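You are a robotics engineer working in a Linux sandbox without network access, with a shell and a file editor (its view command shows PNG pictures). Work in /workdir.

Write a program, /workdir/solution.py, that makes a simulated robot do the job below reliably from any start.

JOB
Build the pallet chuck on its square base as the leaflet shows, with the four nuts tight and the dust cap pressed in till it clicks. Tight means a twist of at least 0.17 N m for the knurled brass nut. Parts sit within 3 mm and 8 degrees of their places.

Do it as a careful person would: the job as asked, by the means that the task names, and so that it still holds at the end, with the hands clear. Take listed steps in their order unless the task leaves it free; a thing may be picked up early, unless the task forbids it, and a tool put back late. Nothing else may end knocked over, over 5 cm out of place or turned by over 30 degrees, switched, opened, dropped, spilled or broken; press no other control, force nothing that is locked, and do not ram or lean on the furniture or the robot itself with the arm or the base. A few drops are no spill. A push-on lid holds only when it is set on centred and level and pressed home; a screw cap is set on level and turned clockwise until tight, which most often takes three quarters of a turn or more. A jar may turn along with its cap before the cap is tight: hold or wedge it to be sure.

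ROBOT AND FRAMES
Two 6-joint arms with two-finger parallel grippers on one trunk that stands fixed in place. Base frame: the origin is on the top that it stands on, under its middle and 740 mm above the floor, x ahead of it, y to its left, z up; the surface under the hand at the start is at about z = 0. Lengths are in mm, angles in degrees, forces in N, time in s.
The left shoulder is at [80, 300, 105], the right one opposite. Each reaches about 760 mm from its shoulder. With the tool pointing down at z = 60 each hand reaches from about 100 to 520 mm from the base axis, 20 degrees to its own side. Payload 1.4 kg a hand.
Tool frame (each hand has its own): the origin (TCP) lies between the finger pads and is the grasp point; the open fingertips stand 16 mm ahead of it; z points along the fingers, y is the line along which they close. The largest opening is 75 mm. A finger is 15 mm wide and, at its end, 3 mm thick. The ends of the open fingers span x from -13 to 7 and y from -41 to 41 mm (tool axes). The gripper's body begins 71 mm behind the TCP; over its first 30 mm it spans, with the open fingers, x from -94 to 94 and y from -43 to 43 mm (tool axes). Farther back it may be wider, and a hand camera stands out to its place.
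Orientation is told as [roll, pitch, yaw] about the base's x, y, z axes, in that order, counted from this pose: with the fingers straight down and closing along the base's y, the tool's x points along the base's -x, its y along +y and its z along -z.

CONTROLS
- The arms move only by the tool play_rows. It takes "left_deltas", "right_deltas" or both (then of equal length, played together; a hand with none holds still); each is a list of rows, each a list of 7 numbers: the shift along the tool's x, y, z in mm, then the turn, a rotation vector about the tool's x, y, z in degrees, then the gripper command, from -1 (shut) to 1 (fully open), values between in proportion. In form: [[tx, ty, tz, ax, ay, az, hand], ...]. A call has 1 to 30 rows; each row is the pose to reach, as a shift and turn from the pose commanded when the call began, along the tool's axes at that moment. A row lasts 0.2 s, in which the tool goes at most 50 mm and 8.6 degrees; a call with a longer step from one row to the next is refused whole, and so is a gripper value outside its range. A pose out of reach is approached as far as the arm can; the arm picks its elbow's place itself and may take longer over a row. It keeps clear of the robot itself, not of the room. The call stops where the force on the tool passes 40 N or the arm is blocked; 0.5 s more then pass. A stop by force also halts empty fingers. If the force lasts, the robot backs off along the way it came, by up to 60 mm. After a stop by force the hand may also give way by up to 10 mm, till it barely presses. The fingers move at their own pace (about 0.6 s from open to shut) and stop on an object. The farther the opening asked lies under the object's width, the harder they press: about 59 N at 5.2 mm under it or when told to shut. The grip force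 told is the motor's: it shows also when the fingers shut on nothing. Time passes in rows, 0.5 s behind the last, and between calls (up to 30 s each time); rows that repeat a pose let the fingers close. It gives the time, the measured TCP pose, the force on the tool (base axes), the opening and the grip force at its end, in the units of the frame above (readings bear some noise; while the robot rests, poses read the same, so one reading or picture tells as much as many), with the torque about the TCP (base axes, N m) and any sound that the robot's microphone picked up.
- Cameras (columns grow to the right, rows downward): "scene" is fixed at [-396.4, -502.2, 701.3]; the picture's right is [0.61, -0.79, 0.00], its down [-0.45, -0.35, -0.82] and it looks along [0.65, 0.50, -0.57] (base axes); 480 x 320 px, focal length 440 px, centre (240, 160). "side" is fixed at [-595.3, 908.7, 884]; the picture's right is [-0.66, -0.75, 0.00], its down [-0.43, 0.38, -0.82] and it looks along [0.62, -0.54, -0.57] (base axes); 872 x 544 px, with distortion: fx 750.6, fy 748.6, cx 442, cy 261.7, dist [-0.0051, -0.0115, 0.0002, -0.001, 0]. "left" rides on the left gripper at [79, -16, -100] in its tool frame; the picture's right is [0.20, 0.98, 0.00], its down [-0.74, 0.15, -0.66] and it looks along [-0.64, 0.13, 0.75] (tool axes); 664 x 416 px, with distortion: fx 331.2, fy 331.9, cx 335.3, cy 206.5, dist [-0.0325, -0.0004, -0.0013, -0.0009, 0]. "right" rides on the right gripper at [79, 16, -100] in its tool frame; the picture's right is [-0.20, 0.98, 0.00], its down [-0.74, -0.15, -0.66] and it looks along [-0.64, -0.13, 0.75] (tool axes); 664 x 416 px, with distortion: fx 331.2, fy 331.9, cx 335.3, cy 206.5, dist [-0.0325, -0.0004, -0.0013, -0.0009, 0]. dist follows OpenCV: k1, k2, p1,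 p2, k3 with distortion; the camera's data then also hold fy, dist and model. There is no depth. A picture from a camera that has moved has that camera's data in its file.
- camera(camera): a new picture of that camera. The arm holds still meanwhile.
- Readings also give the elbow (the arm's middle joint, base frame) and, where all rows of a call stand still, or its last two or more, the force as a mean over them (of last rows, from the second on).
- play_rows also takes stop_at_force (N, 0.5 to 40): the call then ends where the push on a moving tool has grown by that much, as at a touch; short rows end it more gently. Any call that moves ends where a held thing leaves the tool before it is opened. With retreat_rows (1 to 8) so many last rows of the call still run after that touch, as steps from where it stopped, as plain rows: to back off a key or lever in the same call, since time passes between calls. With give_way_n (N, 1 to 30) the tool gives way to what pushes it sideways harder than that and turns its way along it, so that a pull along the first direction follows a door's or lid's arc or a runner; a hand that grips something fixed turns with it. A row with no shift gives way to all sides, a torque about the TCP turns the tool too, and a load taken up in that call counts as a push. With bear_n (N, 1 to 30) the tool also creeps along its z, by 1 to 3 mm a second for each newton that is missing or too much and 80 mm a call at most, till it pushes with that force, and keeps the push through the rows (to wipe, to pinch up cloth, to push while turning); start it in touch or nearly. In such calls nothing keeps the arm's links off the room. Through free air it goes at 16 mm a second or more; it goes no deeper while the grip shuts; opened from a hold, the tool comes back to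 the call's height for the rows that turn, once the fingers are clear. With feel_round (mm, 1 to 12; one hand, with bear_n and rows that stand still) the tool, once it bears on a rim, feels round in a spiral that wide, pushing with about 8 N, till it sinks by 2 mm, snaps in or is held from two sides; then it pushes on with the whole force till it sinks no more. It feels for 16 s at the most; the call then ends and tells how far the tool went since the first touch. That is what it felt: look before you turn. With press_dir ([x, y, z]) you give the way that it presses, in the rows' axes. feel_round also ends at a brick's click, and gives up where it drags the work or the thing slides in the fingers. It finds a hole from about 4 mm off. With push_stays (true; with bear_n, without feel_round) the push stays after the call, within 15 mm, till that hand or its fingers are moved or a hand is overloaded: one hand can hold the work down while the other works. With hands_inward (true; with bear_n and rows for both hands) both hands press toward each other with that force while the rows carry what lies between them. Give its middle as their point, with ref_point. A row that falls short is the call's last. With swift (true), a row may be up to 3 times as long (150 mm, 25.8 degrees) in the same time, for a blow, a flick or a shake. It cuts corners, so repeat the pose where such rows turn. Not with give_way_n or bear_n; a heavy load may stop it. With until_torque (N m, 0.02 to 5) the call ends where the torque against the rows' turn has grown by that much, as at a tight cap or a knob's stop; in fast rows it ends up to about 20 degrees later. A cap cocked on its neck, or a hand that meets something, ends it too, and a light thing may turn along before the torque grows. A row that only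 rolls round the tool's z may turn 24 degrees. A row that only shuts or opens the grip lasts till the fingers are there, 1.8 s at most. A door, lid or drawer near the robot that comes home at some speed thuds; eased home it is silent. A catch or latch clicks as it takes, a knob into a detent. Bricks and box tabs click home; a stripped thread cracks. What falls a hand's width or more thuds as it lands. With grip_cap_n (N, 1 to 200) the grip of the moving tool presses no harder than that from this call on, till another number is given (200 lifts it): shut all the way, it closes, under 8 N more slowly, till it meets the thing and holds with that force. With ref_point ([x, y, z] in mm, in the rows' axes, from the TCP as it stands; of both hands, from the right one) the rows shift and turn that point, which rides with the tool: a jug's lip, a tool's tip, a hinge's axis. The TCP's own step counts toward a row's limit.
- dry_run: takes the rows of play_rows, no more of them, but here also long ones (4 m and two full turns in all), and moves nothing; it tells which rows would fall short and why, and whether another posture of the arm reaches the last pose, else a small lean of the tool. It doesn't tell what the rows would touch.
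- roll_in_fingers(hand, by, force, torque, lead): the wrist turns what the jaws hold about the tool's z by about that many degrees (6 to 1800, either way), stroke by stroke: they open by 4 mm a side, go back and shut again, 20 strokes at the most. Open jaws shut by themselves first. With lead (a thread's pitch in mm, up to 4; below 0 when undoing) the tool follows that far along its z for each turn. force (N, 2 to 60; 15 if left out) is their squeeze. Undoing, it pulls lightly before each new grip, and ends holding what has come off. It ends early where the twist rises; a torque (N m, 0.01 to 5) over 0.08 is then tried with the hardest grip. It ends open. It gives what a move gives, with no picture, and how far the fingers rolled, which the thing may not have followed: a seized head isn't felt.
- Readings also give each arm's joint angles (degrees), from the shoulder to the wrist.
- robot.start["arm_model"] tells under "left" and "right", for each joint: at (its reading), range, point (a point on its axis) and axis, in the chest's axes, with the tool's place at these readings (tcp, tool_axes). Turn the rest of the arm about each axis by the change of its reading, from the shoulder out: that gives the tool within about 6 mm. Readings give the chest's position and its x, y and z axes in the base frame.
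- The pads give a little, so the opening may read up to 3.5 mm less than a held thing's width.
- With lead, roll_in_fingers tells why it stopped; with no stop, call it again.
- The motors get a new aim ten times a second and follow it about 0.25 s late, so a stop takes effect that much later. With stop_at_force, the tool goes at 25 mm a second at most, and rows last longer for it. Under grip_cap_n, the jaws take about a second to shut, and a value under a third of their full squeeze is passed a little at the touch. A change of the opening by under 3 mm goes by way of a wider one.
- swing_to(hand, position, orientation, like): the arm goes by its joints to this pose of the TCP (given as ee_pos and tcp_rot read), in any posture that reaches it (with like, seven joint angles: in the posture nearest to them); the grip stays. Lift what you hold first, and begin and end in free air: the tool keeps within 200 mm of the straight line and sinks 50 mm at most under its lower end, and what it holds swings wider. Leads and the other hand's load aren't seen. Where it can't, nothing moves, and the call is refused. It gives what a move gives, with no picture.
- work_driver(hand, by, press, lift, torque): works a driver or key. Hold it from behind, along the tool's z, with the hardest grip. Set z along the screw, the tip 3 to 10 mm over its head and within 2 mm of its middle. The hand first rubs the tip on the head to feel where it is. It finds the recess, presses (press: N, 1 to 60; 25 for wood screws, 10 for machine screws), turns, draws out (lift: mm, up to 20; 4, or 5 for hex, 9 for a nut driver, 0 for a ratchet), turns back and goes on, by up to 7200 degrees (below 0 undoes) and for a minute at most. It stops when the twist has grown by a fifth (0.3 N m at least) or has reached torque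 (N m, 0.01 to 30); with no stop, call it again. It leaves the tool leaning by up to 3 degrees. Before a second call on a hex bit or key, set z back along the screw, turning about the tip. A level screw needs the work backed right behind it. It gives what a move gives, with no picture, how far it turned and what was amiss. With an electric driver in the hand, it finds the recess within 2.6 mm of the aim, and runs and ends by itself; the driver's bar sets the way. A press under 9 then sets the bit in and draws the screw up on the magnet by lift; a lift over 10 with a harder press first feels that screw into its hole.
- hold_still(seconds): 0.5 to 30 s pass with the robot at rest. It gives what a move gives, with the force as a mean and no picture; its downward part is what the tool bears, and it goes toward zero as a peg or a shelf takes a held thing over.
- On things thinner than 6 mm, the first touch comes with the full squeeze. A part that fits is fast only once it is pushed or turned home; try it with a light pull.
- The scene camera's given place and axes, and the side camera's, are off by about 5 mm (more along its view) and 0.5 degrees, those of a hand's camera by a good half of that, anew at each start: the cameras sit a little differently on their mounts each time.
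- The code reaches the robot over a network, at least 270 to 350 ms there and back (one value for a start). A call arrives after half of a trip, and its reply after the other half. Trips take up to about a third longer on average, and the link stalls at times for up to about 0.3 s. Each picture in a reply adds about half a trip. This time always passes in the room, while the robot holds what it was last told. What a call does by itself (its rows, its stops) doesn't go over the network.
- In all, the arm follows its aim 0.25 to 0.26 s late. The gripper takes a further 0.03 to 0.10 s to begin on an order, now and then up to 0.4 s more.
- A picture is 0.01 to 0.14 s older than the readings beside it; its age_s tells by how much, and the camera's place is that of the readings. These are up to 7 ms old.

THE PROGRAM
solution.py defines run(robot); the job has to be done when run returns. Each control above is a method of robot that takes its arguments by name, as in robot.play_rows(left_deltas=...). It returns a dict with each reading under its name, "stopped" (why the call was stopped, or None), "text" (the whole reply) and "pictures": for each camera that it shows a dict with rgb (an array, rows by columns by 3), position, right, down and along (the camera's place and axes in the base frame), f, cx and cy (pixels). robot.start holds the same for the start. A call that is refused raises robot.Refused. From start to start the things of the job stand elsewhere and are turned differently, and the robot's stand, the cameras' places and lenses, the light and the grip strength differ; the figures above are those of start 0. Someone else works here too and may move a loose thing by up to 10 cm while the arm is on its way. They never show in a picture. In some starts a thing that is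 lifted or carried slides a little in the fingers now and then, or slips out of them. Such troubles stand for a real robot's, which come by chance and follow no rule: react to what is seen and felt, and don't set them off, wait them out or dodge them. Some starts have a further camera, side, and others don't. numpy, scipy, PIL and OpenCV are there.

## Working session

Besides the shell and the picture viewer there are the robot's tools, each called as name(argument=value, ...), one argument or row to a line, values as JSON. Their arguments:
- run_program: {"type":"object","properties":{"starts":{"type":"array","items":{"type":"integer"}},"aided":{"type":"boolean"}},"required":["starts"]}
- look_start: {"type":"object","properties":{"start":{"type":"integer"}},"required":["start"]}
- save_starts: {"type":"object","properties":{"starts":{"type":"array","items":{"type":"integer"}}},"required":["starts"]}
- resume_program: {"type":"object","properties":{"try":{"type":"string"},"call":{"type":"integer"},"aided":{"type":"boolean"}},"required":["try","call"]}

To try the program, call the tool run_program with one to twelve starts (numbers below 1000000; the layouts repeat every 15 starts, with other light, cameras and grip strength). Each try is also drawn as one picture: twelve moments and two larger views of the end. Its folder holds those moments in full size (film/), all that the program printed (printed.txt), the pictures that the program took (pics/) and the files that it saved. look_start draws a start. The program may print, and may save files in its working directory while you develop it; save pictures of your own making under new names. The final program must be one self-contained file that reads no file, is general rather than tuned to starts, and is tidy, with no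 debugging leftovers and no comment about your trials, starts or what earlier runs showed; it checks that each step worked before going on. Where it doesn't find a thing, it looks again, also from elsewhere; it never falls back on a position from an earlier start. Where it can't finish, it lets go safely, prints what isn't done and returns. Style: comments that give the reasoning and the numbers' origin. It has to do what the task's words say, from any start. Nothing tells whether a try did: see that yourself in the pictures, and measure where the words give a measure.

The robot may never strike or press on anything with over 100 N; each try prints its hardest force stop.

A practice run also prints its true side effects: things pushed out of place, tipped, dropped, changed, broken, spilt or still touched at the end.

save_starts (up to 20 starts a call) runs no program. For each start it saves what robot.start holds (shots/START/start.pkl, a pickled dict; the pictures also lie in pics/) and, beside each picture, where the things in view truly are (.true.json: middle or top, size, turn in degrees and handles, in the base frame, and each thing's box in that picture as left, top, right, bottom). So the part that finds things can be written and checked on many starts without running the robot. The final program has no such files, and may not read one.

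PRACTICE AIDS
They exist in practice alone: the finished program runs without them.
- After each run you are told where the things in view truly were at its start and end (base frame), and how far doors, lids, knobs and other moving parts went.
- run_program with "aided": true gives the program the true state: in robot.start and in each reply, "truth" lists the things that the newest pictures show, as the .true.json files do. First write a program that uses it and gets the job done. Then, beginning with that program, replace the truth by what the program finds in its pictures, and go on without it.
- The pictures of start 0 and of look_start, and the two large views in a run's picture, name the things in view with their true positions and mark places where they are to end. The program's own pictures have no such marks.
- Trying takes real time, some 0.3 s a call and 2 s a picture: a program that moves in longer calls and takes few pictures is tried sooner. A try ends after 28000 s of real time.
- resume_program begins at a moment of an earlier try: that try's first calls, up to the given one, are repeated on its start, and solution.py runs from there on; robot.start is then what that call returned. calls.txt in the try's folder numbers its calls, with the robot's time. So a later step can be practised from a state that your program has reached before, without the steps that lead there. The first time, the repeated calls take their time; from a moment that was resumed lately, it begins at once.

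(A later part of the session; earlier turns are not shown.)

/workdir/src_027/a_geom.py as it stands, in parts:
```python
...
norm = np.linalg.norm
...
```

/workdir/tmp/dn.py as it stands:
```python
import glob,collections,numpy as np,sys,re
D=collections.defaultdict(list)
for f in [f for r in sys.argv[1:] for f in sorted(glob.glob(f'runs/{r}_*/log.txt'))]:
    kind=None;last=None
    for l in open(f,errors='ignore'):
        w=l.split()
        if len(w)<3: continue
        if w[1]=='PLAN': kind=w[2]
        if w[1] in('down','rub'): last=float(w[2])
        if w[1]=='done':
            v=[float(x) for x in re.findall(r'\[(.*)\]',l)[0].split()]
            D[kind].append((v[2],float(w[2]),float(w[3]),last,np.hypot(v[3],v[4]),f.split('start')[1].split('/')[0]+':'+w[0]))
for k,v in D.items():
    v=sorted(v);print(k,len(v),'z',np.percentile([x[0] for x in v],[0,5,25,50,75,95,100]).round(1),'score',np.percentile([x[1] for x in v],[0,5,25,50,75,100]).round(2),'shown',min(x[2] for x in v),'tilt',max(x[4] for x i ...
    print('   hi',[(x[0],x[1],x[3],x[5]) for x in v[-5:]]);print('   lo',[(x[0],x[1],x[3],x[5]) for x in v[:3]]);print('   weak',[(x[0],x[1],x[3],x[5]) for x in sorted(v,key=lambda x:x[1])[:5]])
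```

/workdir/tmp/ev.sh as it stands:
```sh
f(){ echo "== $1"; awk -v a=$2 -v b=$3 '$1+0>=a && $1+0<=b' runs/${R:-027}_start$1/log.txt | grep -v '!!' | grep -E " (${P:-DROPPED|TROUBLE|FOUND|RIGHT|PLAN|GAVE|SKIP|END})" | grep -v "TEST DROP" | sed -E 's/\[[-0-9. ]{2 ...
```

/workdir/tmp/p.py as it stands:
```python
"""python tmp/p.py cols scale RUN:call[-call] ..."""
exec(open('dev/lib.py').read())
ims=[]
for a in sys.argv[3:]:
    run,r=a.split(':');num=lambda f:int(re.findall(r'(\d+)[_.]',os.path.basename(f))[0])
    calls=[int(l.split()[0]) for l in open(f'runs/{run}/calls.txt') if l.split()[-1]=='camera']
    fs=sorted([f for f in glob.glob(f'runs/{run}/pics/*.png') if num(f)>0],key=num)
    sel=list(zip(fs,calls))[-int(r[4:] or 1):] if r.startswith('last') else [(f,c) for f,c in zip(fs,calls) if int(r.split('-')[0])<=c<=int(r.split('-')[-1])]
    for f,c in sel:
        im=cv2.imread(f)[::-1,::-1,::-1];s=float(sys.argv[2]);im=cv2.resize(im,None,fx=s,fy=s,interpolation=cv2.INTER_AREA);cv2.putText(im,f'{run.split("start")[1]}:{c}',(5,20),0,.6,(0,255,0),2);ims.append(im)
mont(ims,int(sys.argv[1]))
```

View /workdir/tmp/m.png

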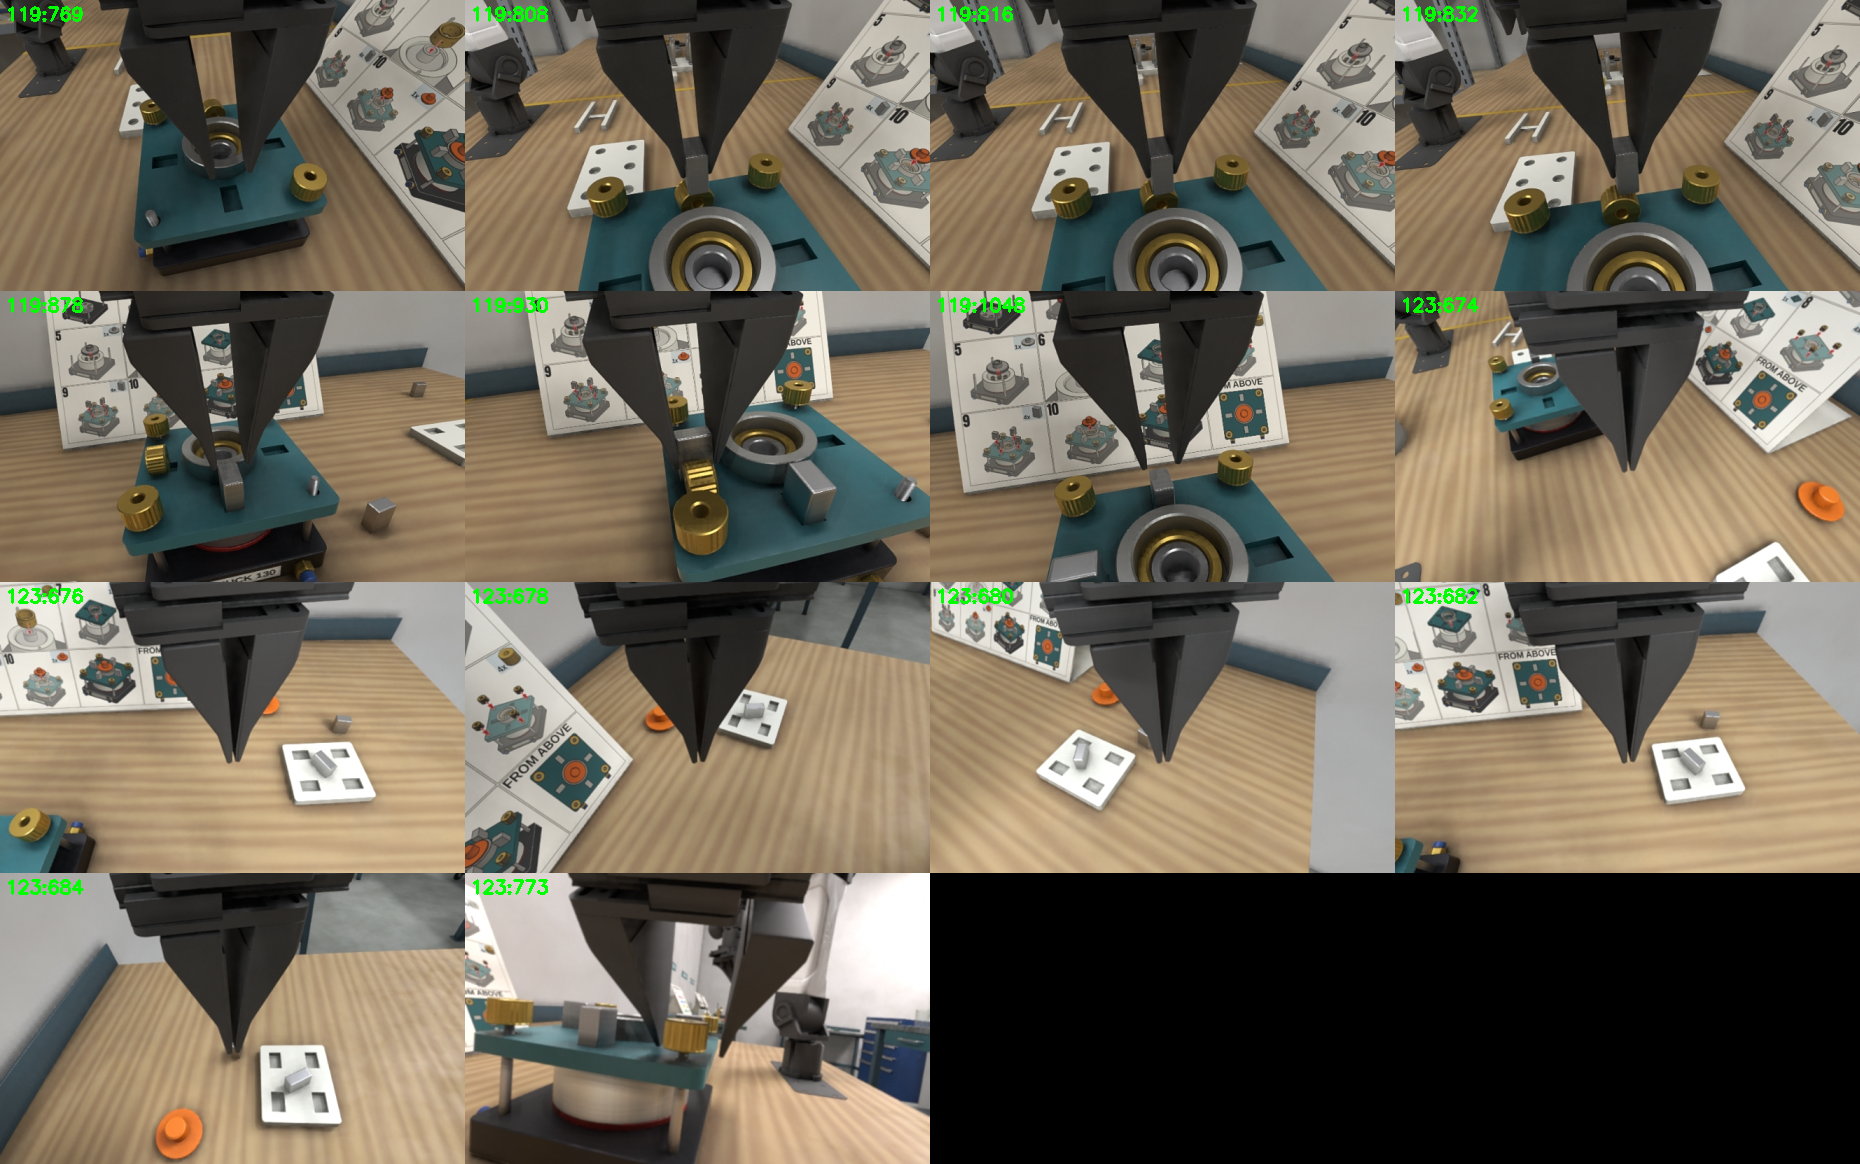

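```bash
cd /workdir && export OMP_NUM_THREADS=1 OPENBLAS_NUM_THREADS=1 && . tmp/ev.sh; P="pick|grip|held|above|down|rub|done" f 119 743 769 90;  P="pick|grip|held|above|done" f 123 979 1049 90; python - <<'EOF'
import glob,re,numpy as np,collections
L=collections.defaultdict(list);O=[]
for f in glob.glob('runs/02[357]_*/log.txt'):
    for l in open(f,errors='ignore'):
        w=l.split()
        if len(w)>2 and w[1]=='PLAN': k=w[2]
        if len(w)>2 and w[1]=='above':
            v=[np.array(x.split(),float) for x in re.findall(r'\[(.*?)\]',l)]
            L[k].append(np.linalg.norm(v[1]));O.append((round(np.linalg.norm(v[0]),1),f[5:17],w[0],k))
for k,v in L.items(): print(k,len(v),np.percentile(v,[50,90]).round(1),np.sort(v)[-4:].round(1))
print([' '.join(map(str,o)) for o in sorted(O)[-7:]])
EOF
python tmp/dn.py 023 025 027 | grep -A3 "^key"; python tmp/p.py 4 0.6 027_start119:743-768 027_start123:1049
```

```text
== 119
744 pick 0.4 1.0 
746 pick 0.4 1.0 
748 grip [ 0.9 -3.4 2.2 0.4 -0.1 0.3] lag[ 2.7 1.3 -0.7] F[-1. 0. 0.] w13.3
750 held 0.1 0.6 0.1 [-0. -0. -0. 0. -0. 0.]
752 held 0.3 0.6 0.1 
756 held 0.3 0.5 0.2 
762 above 72.9 [-0.3 0.5] lag[-1.9 -2.2 -2. ] F[-1. -1. -1.] w13.3
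763 down 71.9 [ 1.4 -2.1] lag[-0.2 -1.1 0.8] F[ 0. -0. 0.] w13.3
764 down 65.8 [-0.4 0.8] lag[-0.8 -1.3 -1.1] F[ 0. -0. -1.] w13.3
765 down 64.1 [ 0.6 -0.2] lag[-0.6 -0.6 0.3] F[ 1. -1. -0.] w13.3
769 done 0.4 0.8 
== 123
980 pick 0.8 0.8 
982 pick 0.8 0.9 
985 grip [-0.1 0.2 -1.1 -0.3 0. -0.3] lag[ 1.6 -0.9 2.7] F[2. 0. 1.] w26.1
1000 pick 0.9 1.0 [ 0.3 -0. 2.5 0. 0.2 0.1]
1002 pick 0.9 1.0 [-0.3 0. -0.3 0. 0.7 0.1]
1007 grip [ 0.6 -1.4 0.1 -0. -0.1 -0.4] lag[ 1.6 -0.8 4.9] F[-1. -0. 2.] w19.3
1021 pick 0.5 1.0 
1023 pick 0.4 1.0 
1028 grip [-1.2 -0.3 -1.5 -0.2 -0.2 -0.1] lag[ 0. -0.1 0.6] F[-0. -1. 0.] w11.1
1030 held 0.6 0.5 0.6 
1032 held 0.5 0.5 0.5 
1035 held 0.6 0.5 0.4 
1041 above 71.3 [-0.1 -0.1] lag[-0.1 -0.8 -3.3] F[-0. 1. -1.] w11.1
1049 done 0.4 0.9 
seal 39 [1.5 3.7] [3.7 3.7 3.9 4. ]
spring 236 [1.6 2.9] [ 8.6  8.6 19.4 32.6]
barrel 34 [ 8.6 12.4] [12.8 13.3 14.  14.1]
piston 35 [ 9.1 13.6] [14.1 16.7 18.3 20.2]
ball 32 [3.1 4.8] [4.8 4.8 5.2 5.4]
cover 55 [11.  19.3] [19.9 20.1 20.6 22. ]
nut 131 [1.8 3.8] [5.1 5.1 5.8 5.9]
key 149 [3.1 6.2] [38.7 62.8 64.  80.9]
dust 35 [2.1 3.8] [4.  4.5 4.8 5.6]
['3.9 025_start95/ 180 spring', '4.6 027_start119 937 key', '4.9 025_start95/ 196 spring', '5.4 027_start119 921 key', '6.7 027_start119 823 key', '8.5 027_start119 904 key', '11.7 027_start119 839 key']
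key 124 z [-0.8  0.   0.5  1.   1.6  2.2  2.9] score [0.34 0.43 0.53 0.6  0.66 0.76] shown 0.6 tilt 3.7
   hi [(2.2, 0.62, 64.66, '76:1010'), (2.3, 0.69, 64.09, '100:958'), (2.5, 0.44, 65.75, '115:920'), (2.5, 0.61, 65.15, '113:714'), (2.9, 0.53, 63.51, '122:699')]
   lo [(-0.8, 0.37, 62.58, '77:879'), (-0.5, 0.71, 64.37, '90:988'), (-0.5, 0.75, 64.72, '75:915')]
   weak [(1.0, 0.34, 63.96, '122:762'), (-0.8, 0.37, 62.58, '77:879'), (1.3, 0.37, 65.64, '96:902'), (0.7, 0.4, 63.93, '114:479'), (0.1, 0.41, 64.15, '112:566')]
```

View /workdir/tmp/m.png

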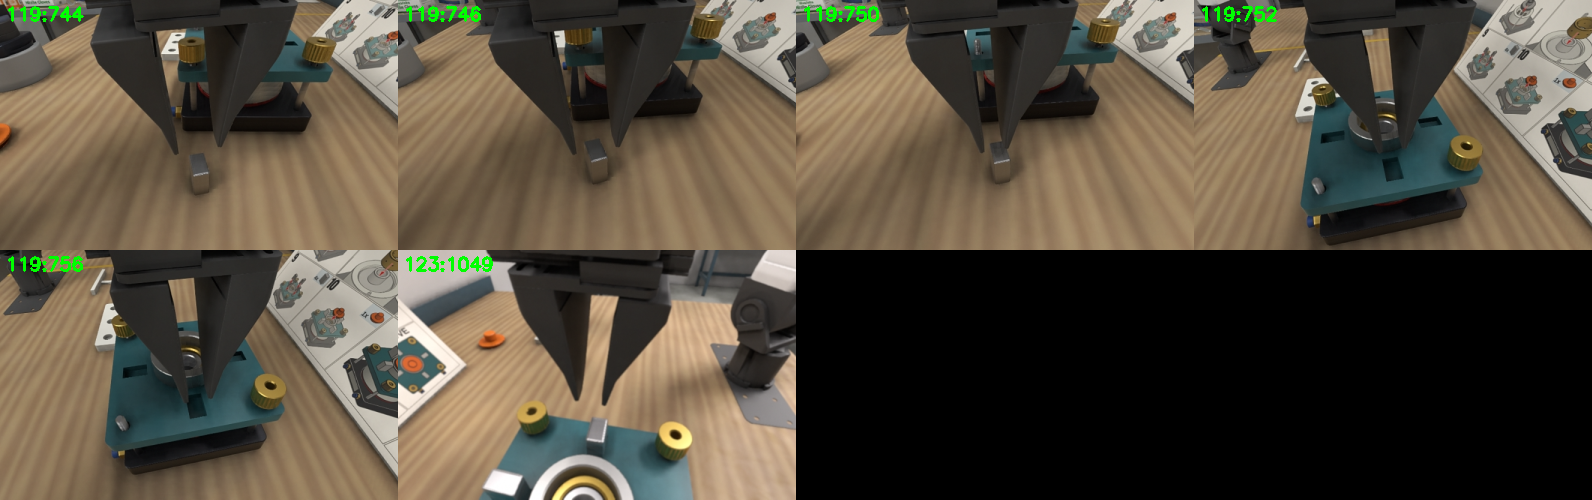

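```bash
cd /workdir && wc -l src/*.py && cat src/f_job.py
```

```text
   106 src/a_geom.py
   175 src/b_parts.py
   347 src/c_vision.py
   340 src/d_arm.py
   470 src/e_bench.py
   189 src/f_job.py
   488 src/g_job.py
  2115 total
# -------------------------------------------------------------------------------- planning

TIP = shift(7, 0, 16.5)  # the fingertips' corner on the camera's side, in the tool frame

# A step of the leaflet. seats: the parts' poses on the base. entry: the height at which a
# part first meets what guides it. The fingers close on `width`, `rim` beside the part's axis
# and with their tips `low` above its underside, and they squeeze with `force`.
Step = namedtuple('Step', 'kind seats entry width rim low force')
NUTS = Step(NUT, [shift(*xy, 76) for xy in STUDS], 81, 22, 0, 2, 30)
CAPPING = Step(CAP, [shift(z=77)], 85, 22, 0, 11, 40)
STEPS = (
    Step(SEAL, [shift(z=22)], 32, 14.3, 41.7, 0, 30),
    Step(SPRING, [shift(*xy, 21.7) for xy in POCKETS], 32, 12, 0, 13, 30),
    Step(BARREL, [shift(z=26)], 32, 15, 41, 21, 200),
    Step(PISTON, [shift(z=47.3)], 60, 28, 0, 11, 200),
    Step(CAGE, [shift(z=57)], 72, 40, 0, 4, 40),
    Step(COVER, [shift(z=60.2)], 81, 58, 0, 11, 200),
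    NUTS,
    Step(KEY, [turn(z=90 * i) @ shift(45, 0, 64.3) for i in range(4)], 70.3, 12, 0, 11, 40),
    CAPPING)

# take: the tool's pose in the thing's frame. seat: where that frame is to go, on the base.
Plan = namedtuple('Plan', 'cost arm thing take width seat')


class Planner(Bench):
    """Chooses the arm, the hold and the way."""
    BEARABLE = 150  # a plan that costs more has the hand 13 mm deep in something

    def __init__(self, robot):
        super().__init__(robot)
        self.shunned = []  # (arm, posture) in which the present part has given trouble

    @staticmethod
    def holds(step):
        """The ways to hold a part: (tool's pose in the part's frame, width, cost). Far
        places take fingers that are tilted outward, and those at an arm's foot inward."""
        for tilt in (0, 8, 16, 24, 32, 38, -12, -24, -33, -40):
            low = step.low + 12.4 * math.sin(math.radians(max(0, -tilt)))  # the tip's width
            ahead = max(tilt / 12, -tilt / 30) - 7.5  # keeps the pads across the part's axis
            for yaw, rim in product((0, 90) if step.kind is KEY else [0], {step.rim, -step.rim}):
                yield (turn(z=yaw) @ shift(ahead, rim, low) @ turn(y=-tilt) @ DOWN @ inv(TIP),
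                       20 if yaw else step.width, (tilt / 12) ** 2 + 2 * (tilt < 0))

    def strain(self, arm, tool, rise, opening, without):
        """What speaks against a pose of the tool that is come to from `rise` above."""
        low = arm.flaws.posture(tool)
        high = None if low is None else arm.flaws.posture(shift(z=rise) @ tool)
        if high is None:
            return math.inf
        margin = min(arm.linkage.margin(low), arm.linkage.margin(high))
        joints = arm.linkage.joints(low)
        links = np.linspace(*joints[[0, 3], :2], 20)  # as seen from above
        room = min(arm.elbow_room(low, opening), arm.elbow_room(high, opening))
        body = hand_points(arm, opening)
        points = np.vstack([apply(tool, body), joints[2:]])
        gaps = self.clearance(points, without)
        # Away from the fingertips, the top itself is in the way too; the wrist's joints are fat.
        girth = np.r_[5 * (body[:, 2] < -15) + 3 * (body[:, 2] < -60), 55, 55]
        gaps = np.where(girth, np.minimum(gaps, points[:, 2]) - girth, gaps)
        return (max(0, 8 - margin) ** 2 / 4 + max(0, 4 - gaps.min()) ** 2 / 2
                + (max(0, 18 - room) / 3) ** 2
                + (max(0, 105 - norm(links, axis=1).min()) / 8) ** 2  # the camera pole
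                + (low[5] / 90) ** 2
                + (norm(tool[:2, 3] - arm.linkage.foot[:2]) / 450) ** 2
                + sum(8 * math.exp(-(norm(low - q) / 25) ** 2)
                      for other, q in self.shunned if other is arm))

    def plan(self, step, things, seats, rise, skews=(0,)):
        """The easiest way for one arm to bring one of the things to one of the seats."""
        period = step.kind.period or 15
        turns = [turn(z=yaw) for yaw in range(0, 360, period)]
        # The cover is square, but its ring may be gripped at any heading.
        headings = skews if step.kind is KEY else range(0, period, 15)
        seats, plans = [seat @ same for seat in seats for same in turns], []
        for arm, heading, (hold, width, cost) in product(self.arms, headings, self.holds(step)):
            hold, cost = turn(z=heading) @ hold, cost + abs(heading) / 3 * (step.kind is KEY)
            take, thing, same = min(
                ((self.strain(arm, thing.pose @ same @ hold, 18, width + 14, thing), thing, same)
                 for thing in things for same in turns), key=first)
            if take < math.inf:
                put, seat = min(
                    ((self.strain(arm, self.base.pose @ seat @ hold, rise, width + 3, thing), seat)
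                     for seat in seats), key=first)
                plans.append(Plan(cost + take + put, arm, thing, same @ hold, width,
                                  seat @ inv(same)))
        return min(plans, key=first, default=Plan(math.inf, *[None] * 5))

    def free_spots(self, kind, ideal, without=None):
        """A few bare places near a point that have room for a part, as poses on the base."""
        points = square(240, 12).reshape(-1, 3) + ideal * [1, 1, 0]
        room = np.minimum(self.clearance(points + 5 * UP, without), self.bareness(points))
        room -= kind.shape.radius
        costs = norm((points - ideal)[:, :2], axis=1) - 6 * np.minimum(room, 30)
        costs[room < 5], spots = math.inf, []
        while len(spots) < 6 and costs.min() < math.inf:
            spots.append(points[costs.argmin()])
            costs[norm(points - spots[-1], axis=1) < 60] = math.inf
        return [inv(self.base.pose) @ shift(*spot) for spot in spots]

    def route(self, step, things, seats, detour):
        """The plan for the next carry, and whether it ends on the base. A part that no one
        hold brings there with ease is first set down between the arms."""
        # The finger inside the seal meets the boss, so the seal is let go from there.
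        seats = [upright(seat, step.entry) if step.kind is SEAL else seat for seat in seats]
        rise = self.passing(step) - seats[0][2, 3]
        direct = self.plan(step, things, seats, rise)
        routes = [(direct.cost, direct, True)]
        if direct.cost > 16 and detour:
            spots = self.free_spots(step.kind, np.array([240, 0, 0]))
            for spot in [spot @ turn(z=yaw) for spot in spots
                         for yaw in range(0, step.kind.period or 1, 45)][:16]:
                # On this leg a key block may as well be taken askew, by its corners.
                there = self.plan(step, things, [spot], 30, skews=(0, -22, 22))
                onward = self.plan(step, [Thing(step.kind, self.base.pose @ spot)], seats, rise)
                routes.append((there.cost + onward.cost + 8, there, False))
        cost, plan, final = min(routes, key=first)
        if cost > self.BEARABLE:
            raise Trouble(f'no arm can get at the {step.kind.name}')
        say('PLAN', step.kind.name, cost, direct.cost, final, plan.arm.name, plan.thing.pose[:2, 3], 180 - tilt_of(plan.take), plan.width)  # dev
        return plan, final

    def handy_spots(self, arm, kind, near, without=None):
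        """Free places between a point and where an arm moves best, at all headings."""
        ideal = (near + arm.linkage.foot + [280, 0, 0]) / 2
        return [spot @ turn(z=yaw) for spot in self.free_spots(kind, ideal, without)
                for yaw in range(0, 360, 15)]

    def righting(self, thing, ends):
        """The plan to tip a fallen part up by a quarter turn. It is taken with the fingers
        tilted one way and set down with them tilted the other, as far as the top lets them; it
        tips the last 9 degrees by itself. If there is no room for that, it is laid where there
        is. ends: the turns about the upright after which it looks the same."""
        shape, plans, over = thing.kind.shape, [], tilt_of(thing.pose) > 160
        middle = apply(thing.pose, shape.middle)
        waist = shape.height / 2 + 4  # where it is gripped, along its axis
        if not small(thing.kind):  # by the disc, and there is no mistaking its top
            waist, ends = shape.prisms[0].high - 3, [0]
        ways = [(-36, 45, 0), (43, -38, 180)] + [
            (tilt, tilt, yaw) for tilt in (0, 20, 36, -30)
            for yaw in ([0] if tilt_of(thing.pose) > 115 else (0, 90))]
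        for arm, end in product(self.arms, range(0, 360, 30) if over else ends):
            spots = self.handy_spots(arm, thing.kind, middle, thing)
            pose, holds = about(middle, turn(z=end)) @ thing.pose, []
            x, y, z = apply(pose, waist * UP)
            z = max(z, shape.lowest(pose) + 10)  # tilted fingers reach 9 below their pads' middle
            for taken, given, yaw in ways:
                level = shift(x, y, z - 2 * (taken == 0)) @ turn(
                    z=bearing(pose[:, 0 if over else 2]) + yaw)
                holds.append(inv(pose) @ level @ turn(y=-taken) @ DOWN @ shift(-1, 0, -10))
                stance = turn(y=taken - given) @ inv(level) @ pose
                _, ys, zs = apply(stance, shape.rims[:, :3]).T
                stance, width = shift(z=-zs.min()) @ stance, np.ptp(ys)
                cost = self.strain(arm, pose @ holds[-1], 18, width + 14, thing)
                for spot in spots if cost < self.BEARABLE else []:
                    there = self.base.pose @ spot @ stance
                    put = self.strain(arm, there @ holds[-1], 30, width + 6, thing)
                    if taken == given and put < self.BEARABLE:  # the next hold counts too
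                        put += 15 + self.strain(arm, there @ holds[0], 18, 40, thing)
                    elif over:
                        anew = holds[-1] @ about(10 * UP, turn(y=given - taken))
                        put += self.strain(arm, there @ anew, 18, 40, thing)
                    plans.append((cost + put, pose,
                                  Plan(cost + put, arm, thing, holds[-1], width, spot @ stance)))
        if not plans:
            raise Trouble(f'no arm can get at the fallen {thing.kind.name}')
        _, thing.pose, plan = min(plans, key=first)
        say('RIGHT', plan.cost, plan.arm.name, 180 - tilt_of(thing.pose @ plan.take), tilt_of(plan.seat), plan.width, (self.base.pose @ plan.seat)[:3, 3])  # dev
        return plan

    @staticmethod
    def passing(step):
        """The height at which a part arrives over its seat; rings stay above the studs."""
        return 91 if step.rim else step.entry + 12

    def stroke(self, nut):
        """The longest clockwise stroke round a nut: the arm, and its tool's poses on the nut."""
        strokes = []
        for arm, (hold, _, cost) in product(self.arms, self.holds(NUTS)):
            pose = self.base.pose @ upright(nut.pose, 70)
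            ahead, takes = bearing(pose[:3, 3] - arm.linkage.foot) - yaw_of(pose), []
            for yaw in range(120, -121, -12):
                take = turn(z=ahead + yaw) @ hold
                takes = takes + [take] if self.strain(arm, pose @ take, 26, 36, nut) < 12 else []
                strokes.append((cost - len(takes), arm, takes))
        _, arm, takes = min(strokes, key=first)
        if len(takes) < 3:
            raise Trouble('no arm has room to turn the nut')
        return arm, takes
```

```bash
cd /workdir && cat src/g_job.py
```

```text
# -------------------------------------------------------------------------------- handling

class Handler(Planner):
    """Picks parts and puts them down, watching them and the base all the while."""

    def __init__(self, robot):
        super().__init__(robot)
        self.stance = np.eye(4)  # how the held part can be put on the top

    @staticmethod
    def toppled(view, kind, fit, others):
        """Whether a small part that fits poorly as it stood has since been knocked over."""
        if fit.score > .5 or not small(kind):
            return False
        poses = [shift(*fit.pose[:3, 3] - kind.shape.lowest(lie) * UP) @ lie for lie in lies(kind)]
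        standing, lying = (
            view.search(kind.shape, [pose for pose in poses if (tilt_of(pose) > 45) == fallen],
                        square(20, 1), (2, 2, 1, 1, 1, 4), others, tries=3).score
            for fallen in (False, True))
        return lying > max(standing, fit.score) + .15

    def pick(self, step, plan):
        arm, thing, kind = plan.arm, plan.thing, step.kind
        others = self.solids(thing)
        tips = apply(thing.pose @ plan.take, FINGER[1:3] + [0, 0, 3.5])
        way = UP if thing.fallen else thing.pose[:3, 2]
        above = max(apply(thing.pose, kind.shape.rims[:, :3]) @ way) - min(tips @ way) + 4
        arm.asked, arm.force = min(75, plan.width + 14), 200
        self.travel(arm, arm.eased(shift(*way * (above + 12)) @ thing.pose @ plan.take))
        for rise, shifts, least, tolerance in ((above, square(13, .6), .3, 2),
                                               (0, square(2, .5), .25, .7)):
            view, level = arm.look().tinted(kind), shift(*thing.pose[:2, 3], thing.rests)
            lie = shift(*-thing.pose[:3, 3]) @ thing.pose
            spin, yaws = (5, (0, -14, 14)) if kind.period or abs(lie[2, 2]) < .7 else (.01, [0])
            fit = view.search(Stack([(kind.shape, lie)]), [level @ turn(z=yaw) for yaw in yaws],
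                              shifts, (3, 3, .7, .3, .3, spin), others, tries=3)
            trace('pick', view, [(kind.shape, fit.pose @ lie)], fit, between(thing.pose, fit.pose @ lie))  # dev
            if fit.score < least or not thing.fallen and self.toppled(view, kind, fit, others):
                self.forget(thing)
                raise Trouble(f'the {kind.name} is not where it was')
            thing.pose = upright(fit.pose, fit.pose[2, 3]) @ lie
            if arm.settle(shift(*way * rise) @ thing.pose @ plan.take, tolerance, rise > 0) > 5:
                self.forget(thing)
                raise Trouble(f'the hand does not get to the {kind.name}')
        arm.grip(0, step.force)
        say('grip', between(thing.pose @ plan.take, arm.tool), state(arm))  # dev
        self.forget(thing)
        # The pads give by up to 3.5 mm, and a key block held askew is up to 7 mm wider.
        if not -4 < arm.opening - plan.width < (9 if kind is KEY else 3):
            raise Trouble(f'the fingers missed the {kind.name}')
        arm.held = Thing(kind, inv(plan.take))
        arm.held.pose[::2, 3] = (inv(arm.tool) @ thing.pose)[::2, 3]  # the pads centre it in y
        self.stance = shift(*-plan.seat[:2, 3]) @ plan.seat if thing.fallen else np.eye(4)
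        arm.lift(30)
        arm.hang_free()
        self.see_held(arm, arm.look(), fresh=True)

    def see_held(self, arm, view, fresh=False):
        """Finds how the part lies in the fingers. As they shut it may roll along the pads;
        later it may slide down between them, and turn about their line."""
        kind, part = arm.held.kind, arm.tool @ arm.held.pose
        if arm.opening < 5:
            raise Trouble(f'the {kind.name} has slipped out of the fingers')
        if tilt_of(self.stance) > 1:
            return  # a fallen part is only put down again, by feel
        pivot = arm.tool @ shift(z=10)
        pivot = pivot @ turn(y=bearing((part[:3, 2] @ pivot[:3, :3])[[2, 0]])) @ DOWN
        shape = Stack([(kind.shape, inv(pivot) @ part)])
        others = [(Hull(finger), arm.tool) for finger in
                  fingers(np.vstack([FINGER, FINGER_ROOT]), arm.opening + 2.5 * (kind is SPRING))]
        others.append((self.built(), self.base.pose))
        seen = view.unblocked().tinted(kind)
        lean = .3 if kind.shape.radius < 15 else 1.5
        # Too little shows of a spring to move it far on.
        roll, angles = (1.2, [0]) if kind is SPRING else (5, [0, -4, 4, -8, 8])
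        xs, zs = (np.arange(-roll, roll + .1, .4), [0]) if fresh else (
            [-1, 0, 1], np.arange(-12, 6, .5))
        still = seen.fit(shape, pivot, (.5, .15, .2, lean, 1, lean), others)
        moved = seen.search(shape, [pivot @ turn(y=angle) for angle in angles],
                            np.array([x * pivot[:3, 0] + z * UP for x in xs for z in zs]),
                            (1, .15, .3 if fresh else 2, lean, 2, lean), others, tries=3)
        fit = moved if moved.score > still.score + (0 if fresh else .07) else still
        trace('held', view, [(shape, fit.pose)], fit, still.score, between(pivot, fit.pose))  # dev
        arm.held.pose = inv(arm.tool) @ fit.pose @ shape[0][1]

    def see_base(self, arm, view):
        """Measures the base anew, as this camera sees it; tells if it is still about there."""
        others = [(arm.held.kind.shape, arm.tool @ arm.held.pose)] if arm.held else []
        built = self.built()
        for shifts, yaws in ((square(4, .5), [0]), (square(16, 1), range(-12, 13, 4))):
            fit = view.search(built, [upright(self.base.pose, 0) @ turn(z=yaw) for yaw in yaws],
                              shifts, (3, 3, 2, .3, .3, 2), others)
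            trace('base', view, [(built, fit.pose)] + others, fit, between(self.base.pose, fit.pose))  # dev
            if fit.shown < .15:
                return True  # the held part hides it, so there is nothing to learn
            if fit.score > .42:
                self.base.pose = fit.pose
                return True
        return False

    def find_base(self, arm):
        """Looks for the base, with all that is on it, as far as it may have been moved."""
        built, old = self.built(), upright(self.base.pose, 0)
        for view in self.circle(arm, old[:3, 3] + 40 * UP, (0, -70, 70)):
            fit = view.search(built, [old @ turn(z=yaw) for yaw in range(-48, 49, 8)],
                              square(120, 2.5), (5, 5, 2, .3, .3, 5), tries=4, reaches=(6, 4, 3, 2))
            trace('refind', view, [(built, fit.pose)], fit, between(self.base.pose, fit.pose))  # dev
            if fit.score > .45 and fit.shown > .3:
                self.base.pose = fit.pose
                return

    def observe(self, arm):
        view = arm.look()
        if arm.held:
            self.see_held(arm, view)
        if not self.see_base(arm, view):
            self.find_base(arm)
            raise Trouble('the base is not where it was')
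        return view

    def over(self, arm, seat, z):
        """The tool's pose that has the held part over its seat, at a height on the base."""
        return self.base.pose @ shift(z=z - seat[2, 3]) @ seat @ inv(arm.held.pose)

    def height(self, arm):
        return (inv(self.base.pose) @ arm.tool @ arm.held.pose)[2, 3]

    def approach(self, step, arm, seat):
        if step.kind is COVER:  # held over the base, the cover hides all of it
            self.travel(arm, arm.eased(self.over(arm, seat, 105) @ shift(0, 110 * arm.side, 0)))
            self.observe(arm)
        self.travel(arm, arm.reach(self.over(arm, seat, self.passing(step))) + arm.hang)
        self.observe(arm)
        if step.rim:
            arm.settle(self.over(arm, seat, self.passing(step) - 3), 2)
            arm.settle(self.over(arm, seat, 52), 1)
        arm.settle(self.over(arm, seat, step.entry + 6), 1, free=True)

    def sink(self, arm, seat, bottom):
        """Lowers the held part, rubbing where it stops too high; tells if it got down."""
        rubs = []  # the heights at which it was rubbed on the present obstacle
        for _ in range(30):
            before = self.height(arm)
            if before < bottom + .5:
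                break
            arm.line(self.over(arm, seat, max(before - 4, bottom - 1.5)), 3)
            say('down', self.height(arm), offset(self, arm, seat), state(arm))  # dev
            if before - self.height(arm) < .5:
                rubs = [z for z in rubs if z < before + 3]
                if before < bottom + 2 or len(rubs) == 3:
                    break
                # Pressed by less, the part skims over its hole; by more, it does not slide.
                arm.rub(self.over(arm, seat, before - 4.5), len(rubs))
                rubs.append(before)
                say('rub', self.height(arm), offset(self, arm, seat), state(arm))  # dev
        return self.height(arm) < bottom + 2.5

    def insert(self, step, arm, seat):
        self.approach(step, arm, seat)
        # The cap's catch holds it up halfway, till it is pressed.
        bottom = step.entry - 4.5 if step.kind is CAP else seat[2, 3]
        for aside in (0, 1.5, -1.5, 3):  # the camera is least sure along its line of sight
            self.observe(arm)
            sight = unit((inv(self.base.pose) @ arm.tool)[:2, 0])
            aim = shift(*aside * sight) @ seat
            arm.settle(self.over(arm, aim, step.entry + 2.5), .4, free=True)
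            say('above', self.height(arm), offset(self, arm, seat), state(arm))  # dev
            if self.sink(arm, aim, bottom):
                return
            arm.line(self.over(arm, seat, step.entry + 6))
        raise Trouble(f'the {step.kind.name} does not go in')

    def set_down(self, arm, spot):
        """Puts the held part on the top, by feel: something may have been moved there."""
        kind, ground = arm.held.kind, spot[2, 3]
        self.travel(arm, arm.eased(self.over(arm, spot, ground + 36)))
        self.see_held(arm, arm.look())
        for _ in range(12):
            left = self.height(arm) - ground
            arm.line(self.over(arm, spot, ground + left - np.clip(left - 4, 3.5, 12)), 4)
            say('down', self.height(arm), state(arm))  # dev
            if self.height(arm) - ground > left - .7:
                break
        pose = arm.tool @ arm.held.pose
        if self.height(arm) - ground > 12:
            row, column = ((pose[:2, 3] - self.CORNER[:2]) / self.CELL).astype(int)
            self.bare[row - 8:row + 9, column - 8:column + 9] = False
            raise Trouble(f'something stands where the {kind.name} was to go')
        arm.let_go()
        tip = min((tilt_of(pose) - tilt for tilt in tilts(kind)), key=abs)
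        foot = min(apply(pose, kind.shape.rims[:, :3]), key=itemgetter(2))
        pose = about(foot, turn(*unit(np.cross(pose[:3, 2], UP)) * tip)) @ pose
        self.loose.append(Thing(kind, shift(z=-kind.shape.lowest(pose)) @ pose))
        self.trail = []

    def relay(self, step, plan):
        """Moves a part to another place on the top, and returns it as it is there."""
        self.pick(step, plan)
        self.set_down(plan.arm, plan.seat)
        return self.loose[-1]

    def set_aside(self, arm):
        """Puts a part that could not be fitted on a free place, for a new hold."""
        kind, hold = arm.held.kind, inv(arm.held.pose)
        spots = [spot @ self.stance for spot in self.handy_spots(arm, kind, arm.tool[:3, 3])]
        if not spots:
            raise Trouble(f'there is no room to put the {kind.name} down')
        self.set_down(arm, min(spots, key=lambda spot: self.strain(
            arm, self.base.pose @ spot @ hold, 30, arm.opening + 6, None)))


# ------------------------------------------------------------------------------------- job

class Job(Handler):
    """Goes through the leaflet, checks each step, and starts it afresh after any trouble."""
    TRIES, TROUBLES = 9, 45  # for one action, and in all: past these it is a lost cause
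    SEATED = 70.55  # a nut's height on the cover
    TIGHT = .28  # N m beyond the friction: the .17 asked for and the reading's scatter

    def __init__(self, robot):
        super().__init__(robot)
        self.troubles = 0
        self.friction = {arm: [] for arm in self.arms}  # twists read on nuts that turn freely

    def persist(self, action, *arguments):
        self.shunned = []
        for tries in range(self.TRIES):
            try:
                if tries:
                    self.recover()
                else: checkpoint(self)  # dev
                return action(*arguments)
            except Trouble as trouble:
                say('TROUBLE', trouble, self.active.q)  # dev
                self.troubles += 1
                if (tries + 1 == self.TRIES or self.troubles > self.TROUBLES
                        or isinstance(trouble, Hopeless)):
                    raise
                print(f'Trying again: {trouble}.')
                self.shunned.append((self.active, self.goal))

    def recover(self):
        """Leaves the working hand empty and in free air."""
        arm = self.active
        if arm.held:
            here, taken = arm.tool[:3, 3] * [1, 1, 0], self.trail[-1]
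            self.trail = list(np.linspace(here, taken, 2 + int(norm(here - taken) / 220)))
            arm.grip(0, arm.force)  # empty fingers now shut all the way
        if arm.held and arm.opening > 5:
            arm.lift(25)
            self.set_aside(arm)
        else:
            arm.let_go()

    def free_seats(self, step):
        return [seat for seat in step.seats if not any(
            thing.kind is step.kind and thing.gap(seat) < 5 for thing in self.fitted)]

    def confirm(self, kind, seat, view):
        """Counts a part as fitted if the view shows it in its seat."""
        thing = Thing(kind, seat)
        self.fitted.append(thing)
        if self.see_base(view.shot.arm, view):
            fit = view.tinted(kind).search(
                kind.shape, [self.base.pose @ seat], np.outer(range(*leeway(kind))[2:], UP),
                (.4, .4, 1.5, 2, 2, 2), self.solids(thing))
            trace('done', view, [(kind.shape, fit.pose)], fit, between(self.base.pose @ seat, fit.pose))  # dev
            least = .7 if kind is SEAL else self.SHOWS  # hung up on the boss, half of it still fits
            if fit.score > least and fit.shown > .25 and self.sits(kind, fit.pose, seat):
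                self.trail = []
                return True
        self.fitted.remove(thing)
        return False

    def look_round(self, step, near, least=.36):
        """Looks for a lost part round a point, and notes it as loose or fitted."""
        kind, seats = step.kind, self.free_seats(step)
        pose = self.hunt(kind, near, seats, least)
        if pose is None:
            return False
        say('FOUND', kind.name, pose[:3, 3], tilt_of(pose))  # dev
        self.finds.append(apply(pose, kind.shape.middle))
        seats = [seat for seat in seats if self.sits(kind, pose, seat)]
        if seats:
            self.fitted.append(Thing(kind, seats[0]))
        else:
            level = pose[2, 3] < 4 and tilt_of(pose) < (12 if small(kind) else 6)
            self.loose.append(Thing(kind, upright(pose, 0) if level else pose))
        return True

    def seek(self, step):
        """Looks all over for a lost part, each time from elsewhere and content with less."""
        middle = self.base.pose[:3, 3]
        for aside, least in zip(ASIDES, (.36, .31, .26)):
            views = self.masked(step.kind, self.sweep(*aside))
            spots = islice(self.suspects(step.kind, views, middle, self.SPAN, (10, 24)), 3)
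            if any(self.look_round(step, spot, least) for spot in (middle, *spots)):
                return
        raise Hopeless(f'a {step.kind.name} is nowhere to be seen')

    def standing(self, step):
        """The loose parts of a step that stand upright; if none does, one is stood up. What
        lies on the work is in the others' way, and so comes first."""
        things = [thing for thing in self.loose if thing.kind is step.kind]
        things = [thing for thing in things if self.base.gap(thing.pose) < 90] or things
        for ends in [(0, 180)] + [[0]] * 4:  # either end may be its top, till one is chosen
            if not all(thing.fallen for thing in things):
                return [thing for thing in things if not thing.fallen]
            things = [self.relay(step, self.righting(things[0], ends))]
        raise Trouble(f'there is no room to stand the {step.kind.name} up')

    def fit_part(self, step):
        """Brings one part of a step to its seat."""
        seats = self.free_seats(step)
        while self.trail and self.missing(step.kind):
            self.look_round(step, self.trail.pop(0))
        self.trail = []
        if self.missing(step.kind) == len(seats):
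            self.seek(step)
        if len(self.free_seats(step)) < len(seats):
            return
        plan, final = self.route(step, self.standing(step), seats, detour=True)
        if not final:
            plan, _ = self.route(step, [self.relay(step, plan)], seats, detour=False)
        self.pick(step, plan)
        self.insert(step, plan.arm, plan.seat)
        self.trail = [self.base.pose[:3, 3]]
        plan.arm.let_go()
        if not self.confirm(step.kind, upright(plan.seat, seats[0][2, 3]), plan.arm.look()):
            raise Trouble(f'the {step.kind.name} does not show in its place')

    def see_nut(self, arm, nut):
        """Measures how high a nut is on its stud."""
        view = self.observe(arm)
        fit = view.search(NUT.shape, [self.base.pose @ upright(nut.pose, self.SEATED)],
                          np.outer(np.arange(-1.6, 8, .4), UP), (.1, .1, 3, .3, .3, .01),
                          self.solids(nut))
        trace('nut', view, [(NUT.shape, fit.pose)], fit, (inv(self.base.pose) @ fit.pose)[2, 3], arm.robot.time)  # dev
        height = (inv(self.base.pose) @ fit.pose)[2, 3]
        unturned = nut.pose[2, 3] > self.SEATED + 4.5
        if fit.score < .35:
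            if unturned:
                self.fitted.remove(nut)
                self.trail = [self.base.pose[:3, 3]]
            raise Trouble('the nut does not show on its stud')
        if unturned and height < self.SEATED + 1.5:
            # Its ends look alike, but it takes the thread only one way up.
            self.fitted.remove(nut)
            top = upright(nut.pose, height + NUT.shape.height)
            self.loose.append(Thing(NUT, self.base.pose @ top @ DOWN))
            raise Trouble('the nut has slid down its stud, so it is upside down')
        nut.pose = upright(nut.pose, height)

    def twist(self, arm, nut, takes):
        """Turns a nut with the hardest grip for as long as it resists. Returns the angle, and
        whether it got tight. The wrist gives way by a degree for each .18 N m, so such small
        steps cannot overdo it."""
        friction = max(0, np.median(self.friction[arm] or .2))
        arm.grip(0)
        torques = [0.]
        for angle in range(2, 12 * (len(takes) - 1), 2):
            arm.play([arm.reach(self.base.pose @ nut.pose @ turn(z=-angle) @ takes[0])])
            say('twist', angle, np.array(arm.reply[arm.name + '_moment']) * 100, (arm.q - arm.aim)[5], state(arm))  # dev
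            torques.append(arm.twist - friction)
            if np.average(torques[-2:], weights=(1, 2)) > self.TIGHT:  # one may be a stray
                return angle, True
            if angle >= 8 and np.mean(torques[2:][-4:]) < .06:
                break
        if nut.pose[2, 3] > self.SEATED + 2:
            self.friction[arm] += [torque + friction for torque in torques[1:5]]
        return angle, False

    def screw(self, stud, tight):
        """Turns a stud's nut down stroke by stroke, till it is tight or else just off the
        cover. Tells whether it was tight already."""
        if self.free_seats(NUTS):
            self.fit_part(NUTS)
        nut = min(self.fitted, key=lambda thing: thing.gap(shift(*stud)))
        arm, takes = self.stroke(nut)
        say('STROKE', arm.name, len(takes), 180 - tilt_of(takes[0]))  # dev
        arm.asked, arm.force = 36, 200
        self.travel(arm, arm.reach(shift(z=20) @ self.base.pose @ nut.pose @ takes[0]))
        self.see_nut(arm, nut)
        arm.settle(self.base.pose @ nut.pose @ takes[0], 1.2)
        lead = (len(takes) - 1) * 12 / 360  # of a stroke; the thread's pitch is 1 mm
        stuck = False
        for count in range(int(10 / lead)):
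            left, angle = nut.pose[2, 3] - self.SEATED, 0
            if not tight and left < (2 if stuck else lead + .1):
                break
            # A twist high on the stud tells what the joints' own friction reads.
            if left > 2 and count == 1 or left < (2 if stuck or not count else .5):
                angle, firm = self.twist(arm, nut, takes)
                if firm and left < 2:
                    break
            # A light grip slips before the nut is tight, so these strokes can be swift.
            there, back = ([arm.reach(shift(z=-press) @ self.base.pose @ nut.pose @ take)
                            for take in takes[:-1:2] + takes[-1:]] for press in (2, 0))
            arm.asked, arm.force = 0, 20
            arm.play([arm.aim] + there[1 + angle // 24:], swift=True)
            say('stroke', np.array(arm.reply[arm.name + '_moment']) * 100, state(arm), arm.robot.time)  # dev
            arm.asked, arm.force = 36, 200
            arm.play([arm.aim] + back[-2::-1], swift=True)
            nut.pose = shift(z=-lead) @ nut.pose
            if count % 3 == 2 or left < 2:
                self.see_nut(arm, nut)
                stuck = nut.pose[2, 3] - self.SEATED > left - lead / 3
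        else:
            raise Trouble('the nut does not get tight')
        arm.let_go()
        return tight and not count and angle <= 12

    def tighten_nuts(self):
        """Crosswise, and round again till all four prove tight in a row: each nut that
        squeezes the seal eases the others. The first is left loose at first, as alone it would
        lever the cover up over the barrel's rim."""
        proved = []
        for stud in STUDS * 8:
            proved.append(self.persist(self.screw, stud, bool(proved)))
            if all(proved[-4:]):
                break

    def clicked(self):
        """Whether the cap's catch was heard to take, and not to let go again."""
        return self.sounds[-1:] in (['click'], ['snap'])

    def press_cap(self):
        """Presses the cap down by its knob, ever harder, till the catch is heard."""
        cap, options = self.fitted[-1], []
        for arm, (hold, width, cost), yaw in product(self.arms, self.holds(CAPPING),
                                                     range(0, 360, 15)):
            take = turn(z=yaw) @ shift(z=2) @ hold
            options.append((cost + self.strain(arm, self.base.pose @ cap.pose @ take, 20,
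                                               width + 14, cap), arm, take))
        _, arm, take = min(options, key=first)
        arm.asked, arm.force = CAPPING.width + 14, 200
        self.travel(arm, arm.reach(shift(z=20) @ self.base.pose @ cap.pose @ take))
        self.observe(arm)
        tool = self.base.pose @ cap.pose @ take
        arm.settle(tool, 1)
        arm.grip(0)
        # The arm presses with about 1 N for each mm; at 40 N it would stop by itself.
        for depth in range(6, 61, 3):
            if self.clicked() or arm.push > 35:
                break
            arm.play([arm.reach(shift(z=-depth) @ tool)], 3)
            say('press', depth, between(tool, arm.tool), state(arm))  # dev
        arm.let_go()
        if not self.clicked():
            raise Trouble('the dust cap does not click')

    def build(self):
        """Does the job, and returns what is left undone."""
        undone = [f'{step.kind.name} not fitted' for step in STEPS]
        try:
            self.persist(self.survey)
            for step in STEPS:
                self.sounds.clear()
                while self.free_seats(step):
                    self.persist(self.fit_part, step)
                if step is NUTS:
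                    undone[0] = 'nuts not tight'
                    self.tighten_nuts()
                if step is CAPPING and not self.clicked():
                    undone[0] = 'dust cap not pressed home'
                    self.persist(self.press_cap)
                undone.pop(0)
        except Trouble as trouble:
            print(f'Giving up: {trouble}.')
        return undone

    def stand_clear(self):
        """Puts down what a hand still holds, and takes both hands away from the work."""
        if self.active.held or self.active.asked == 0:
            self.recover()
        for arm in self.arms:
            self.park(arm)


def run(robot):
    job = Job(robot)
    undone = job.build()
    try:
        job.troubles = 0
        job.persist(job.stand_clear)
    except Trouble as trouble:
        undone.append(f'hands not clear ({trouble})')
    print('Not done: ' + ', '.join(undone) + '.' if undone else 'The chuck is built.')
```

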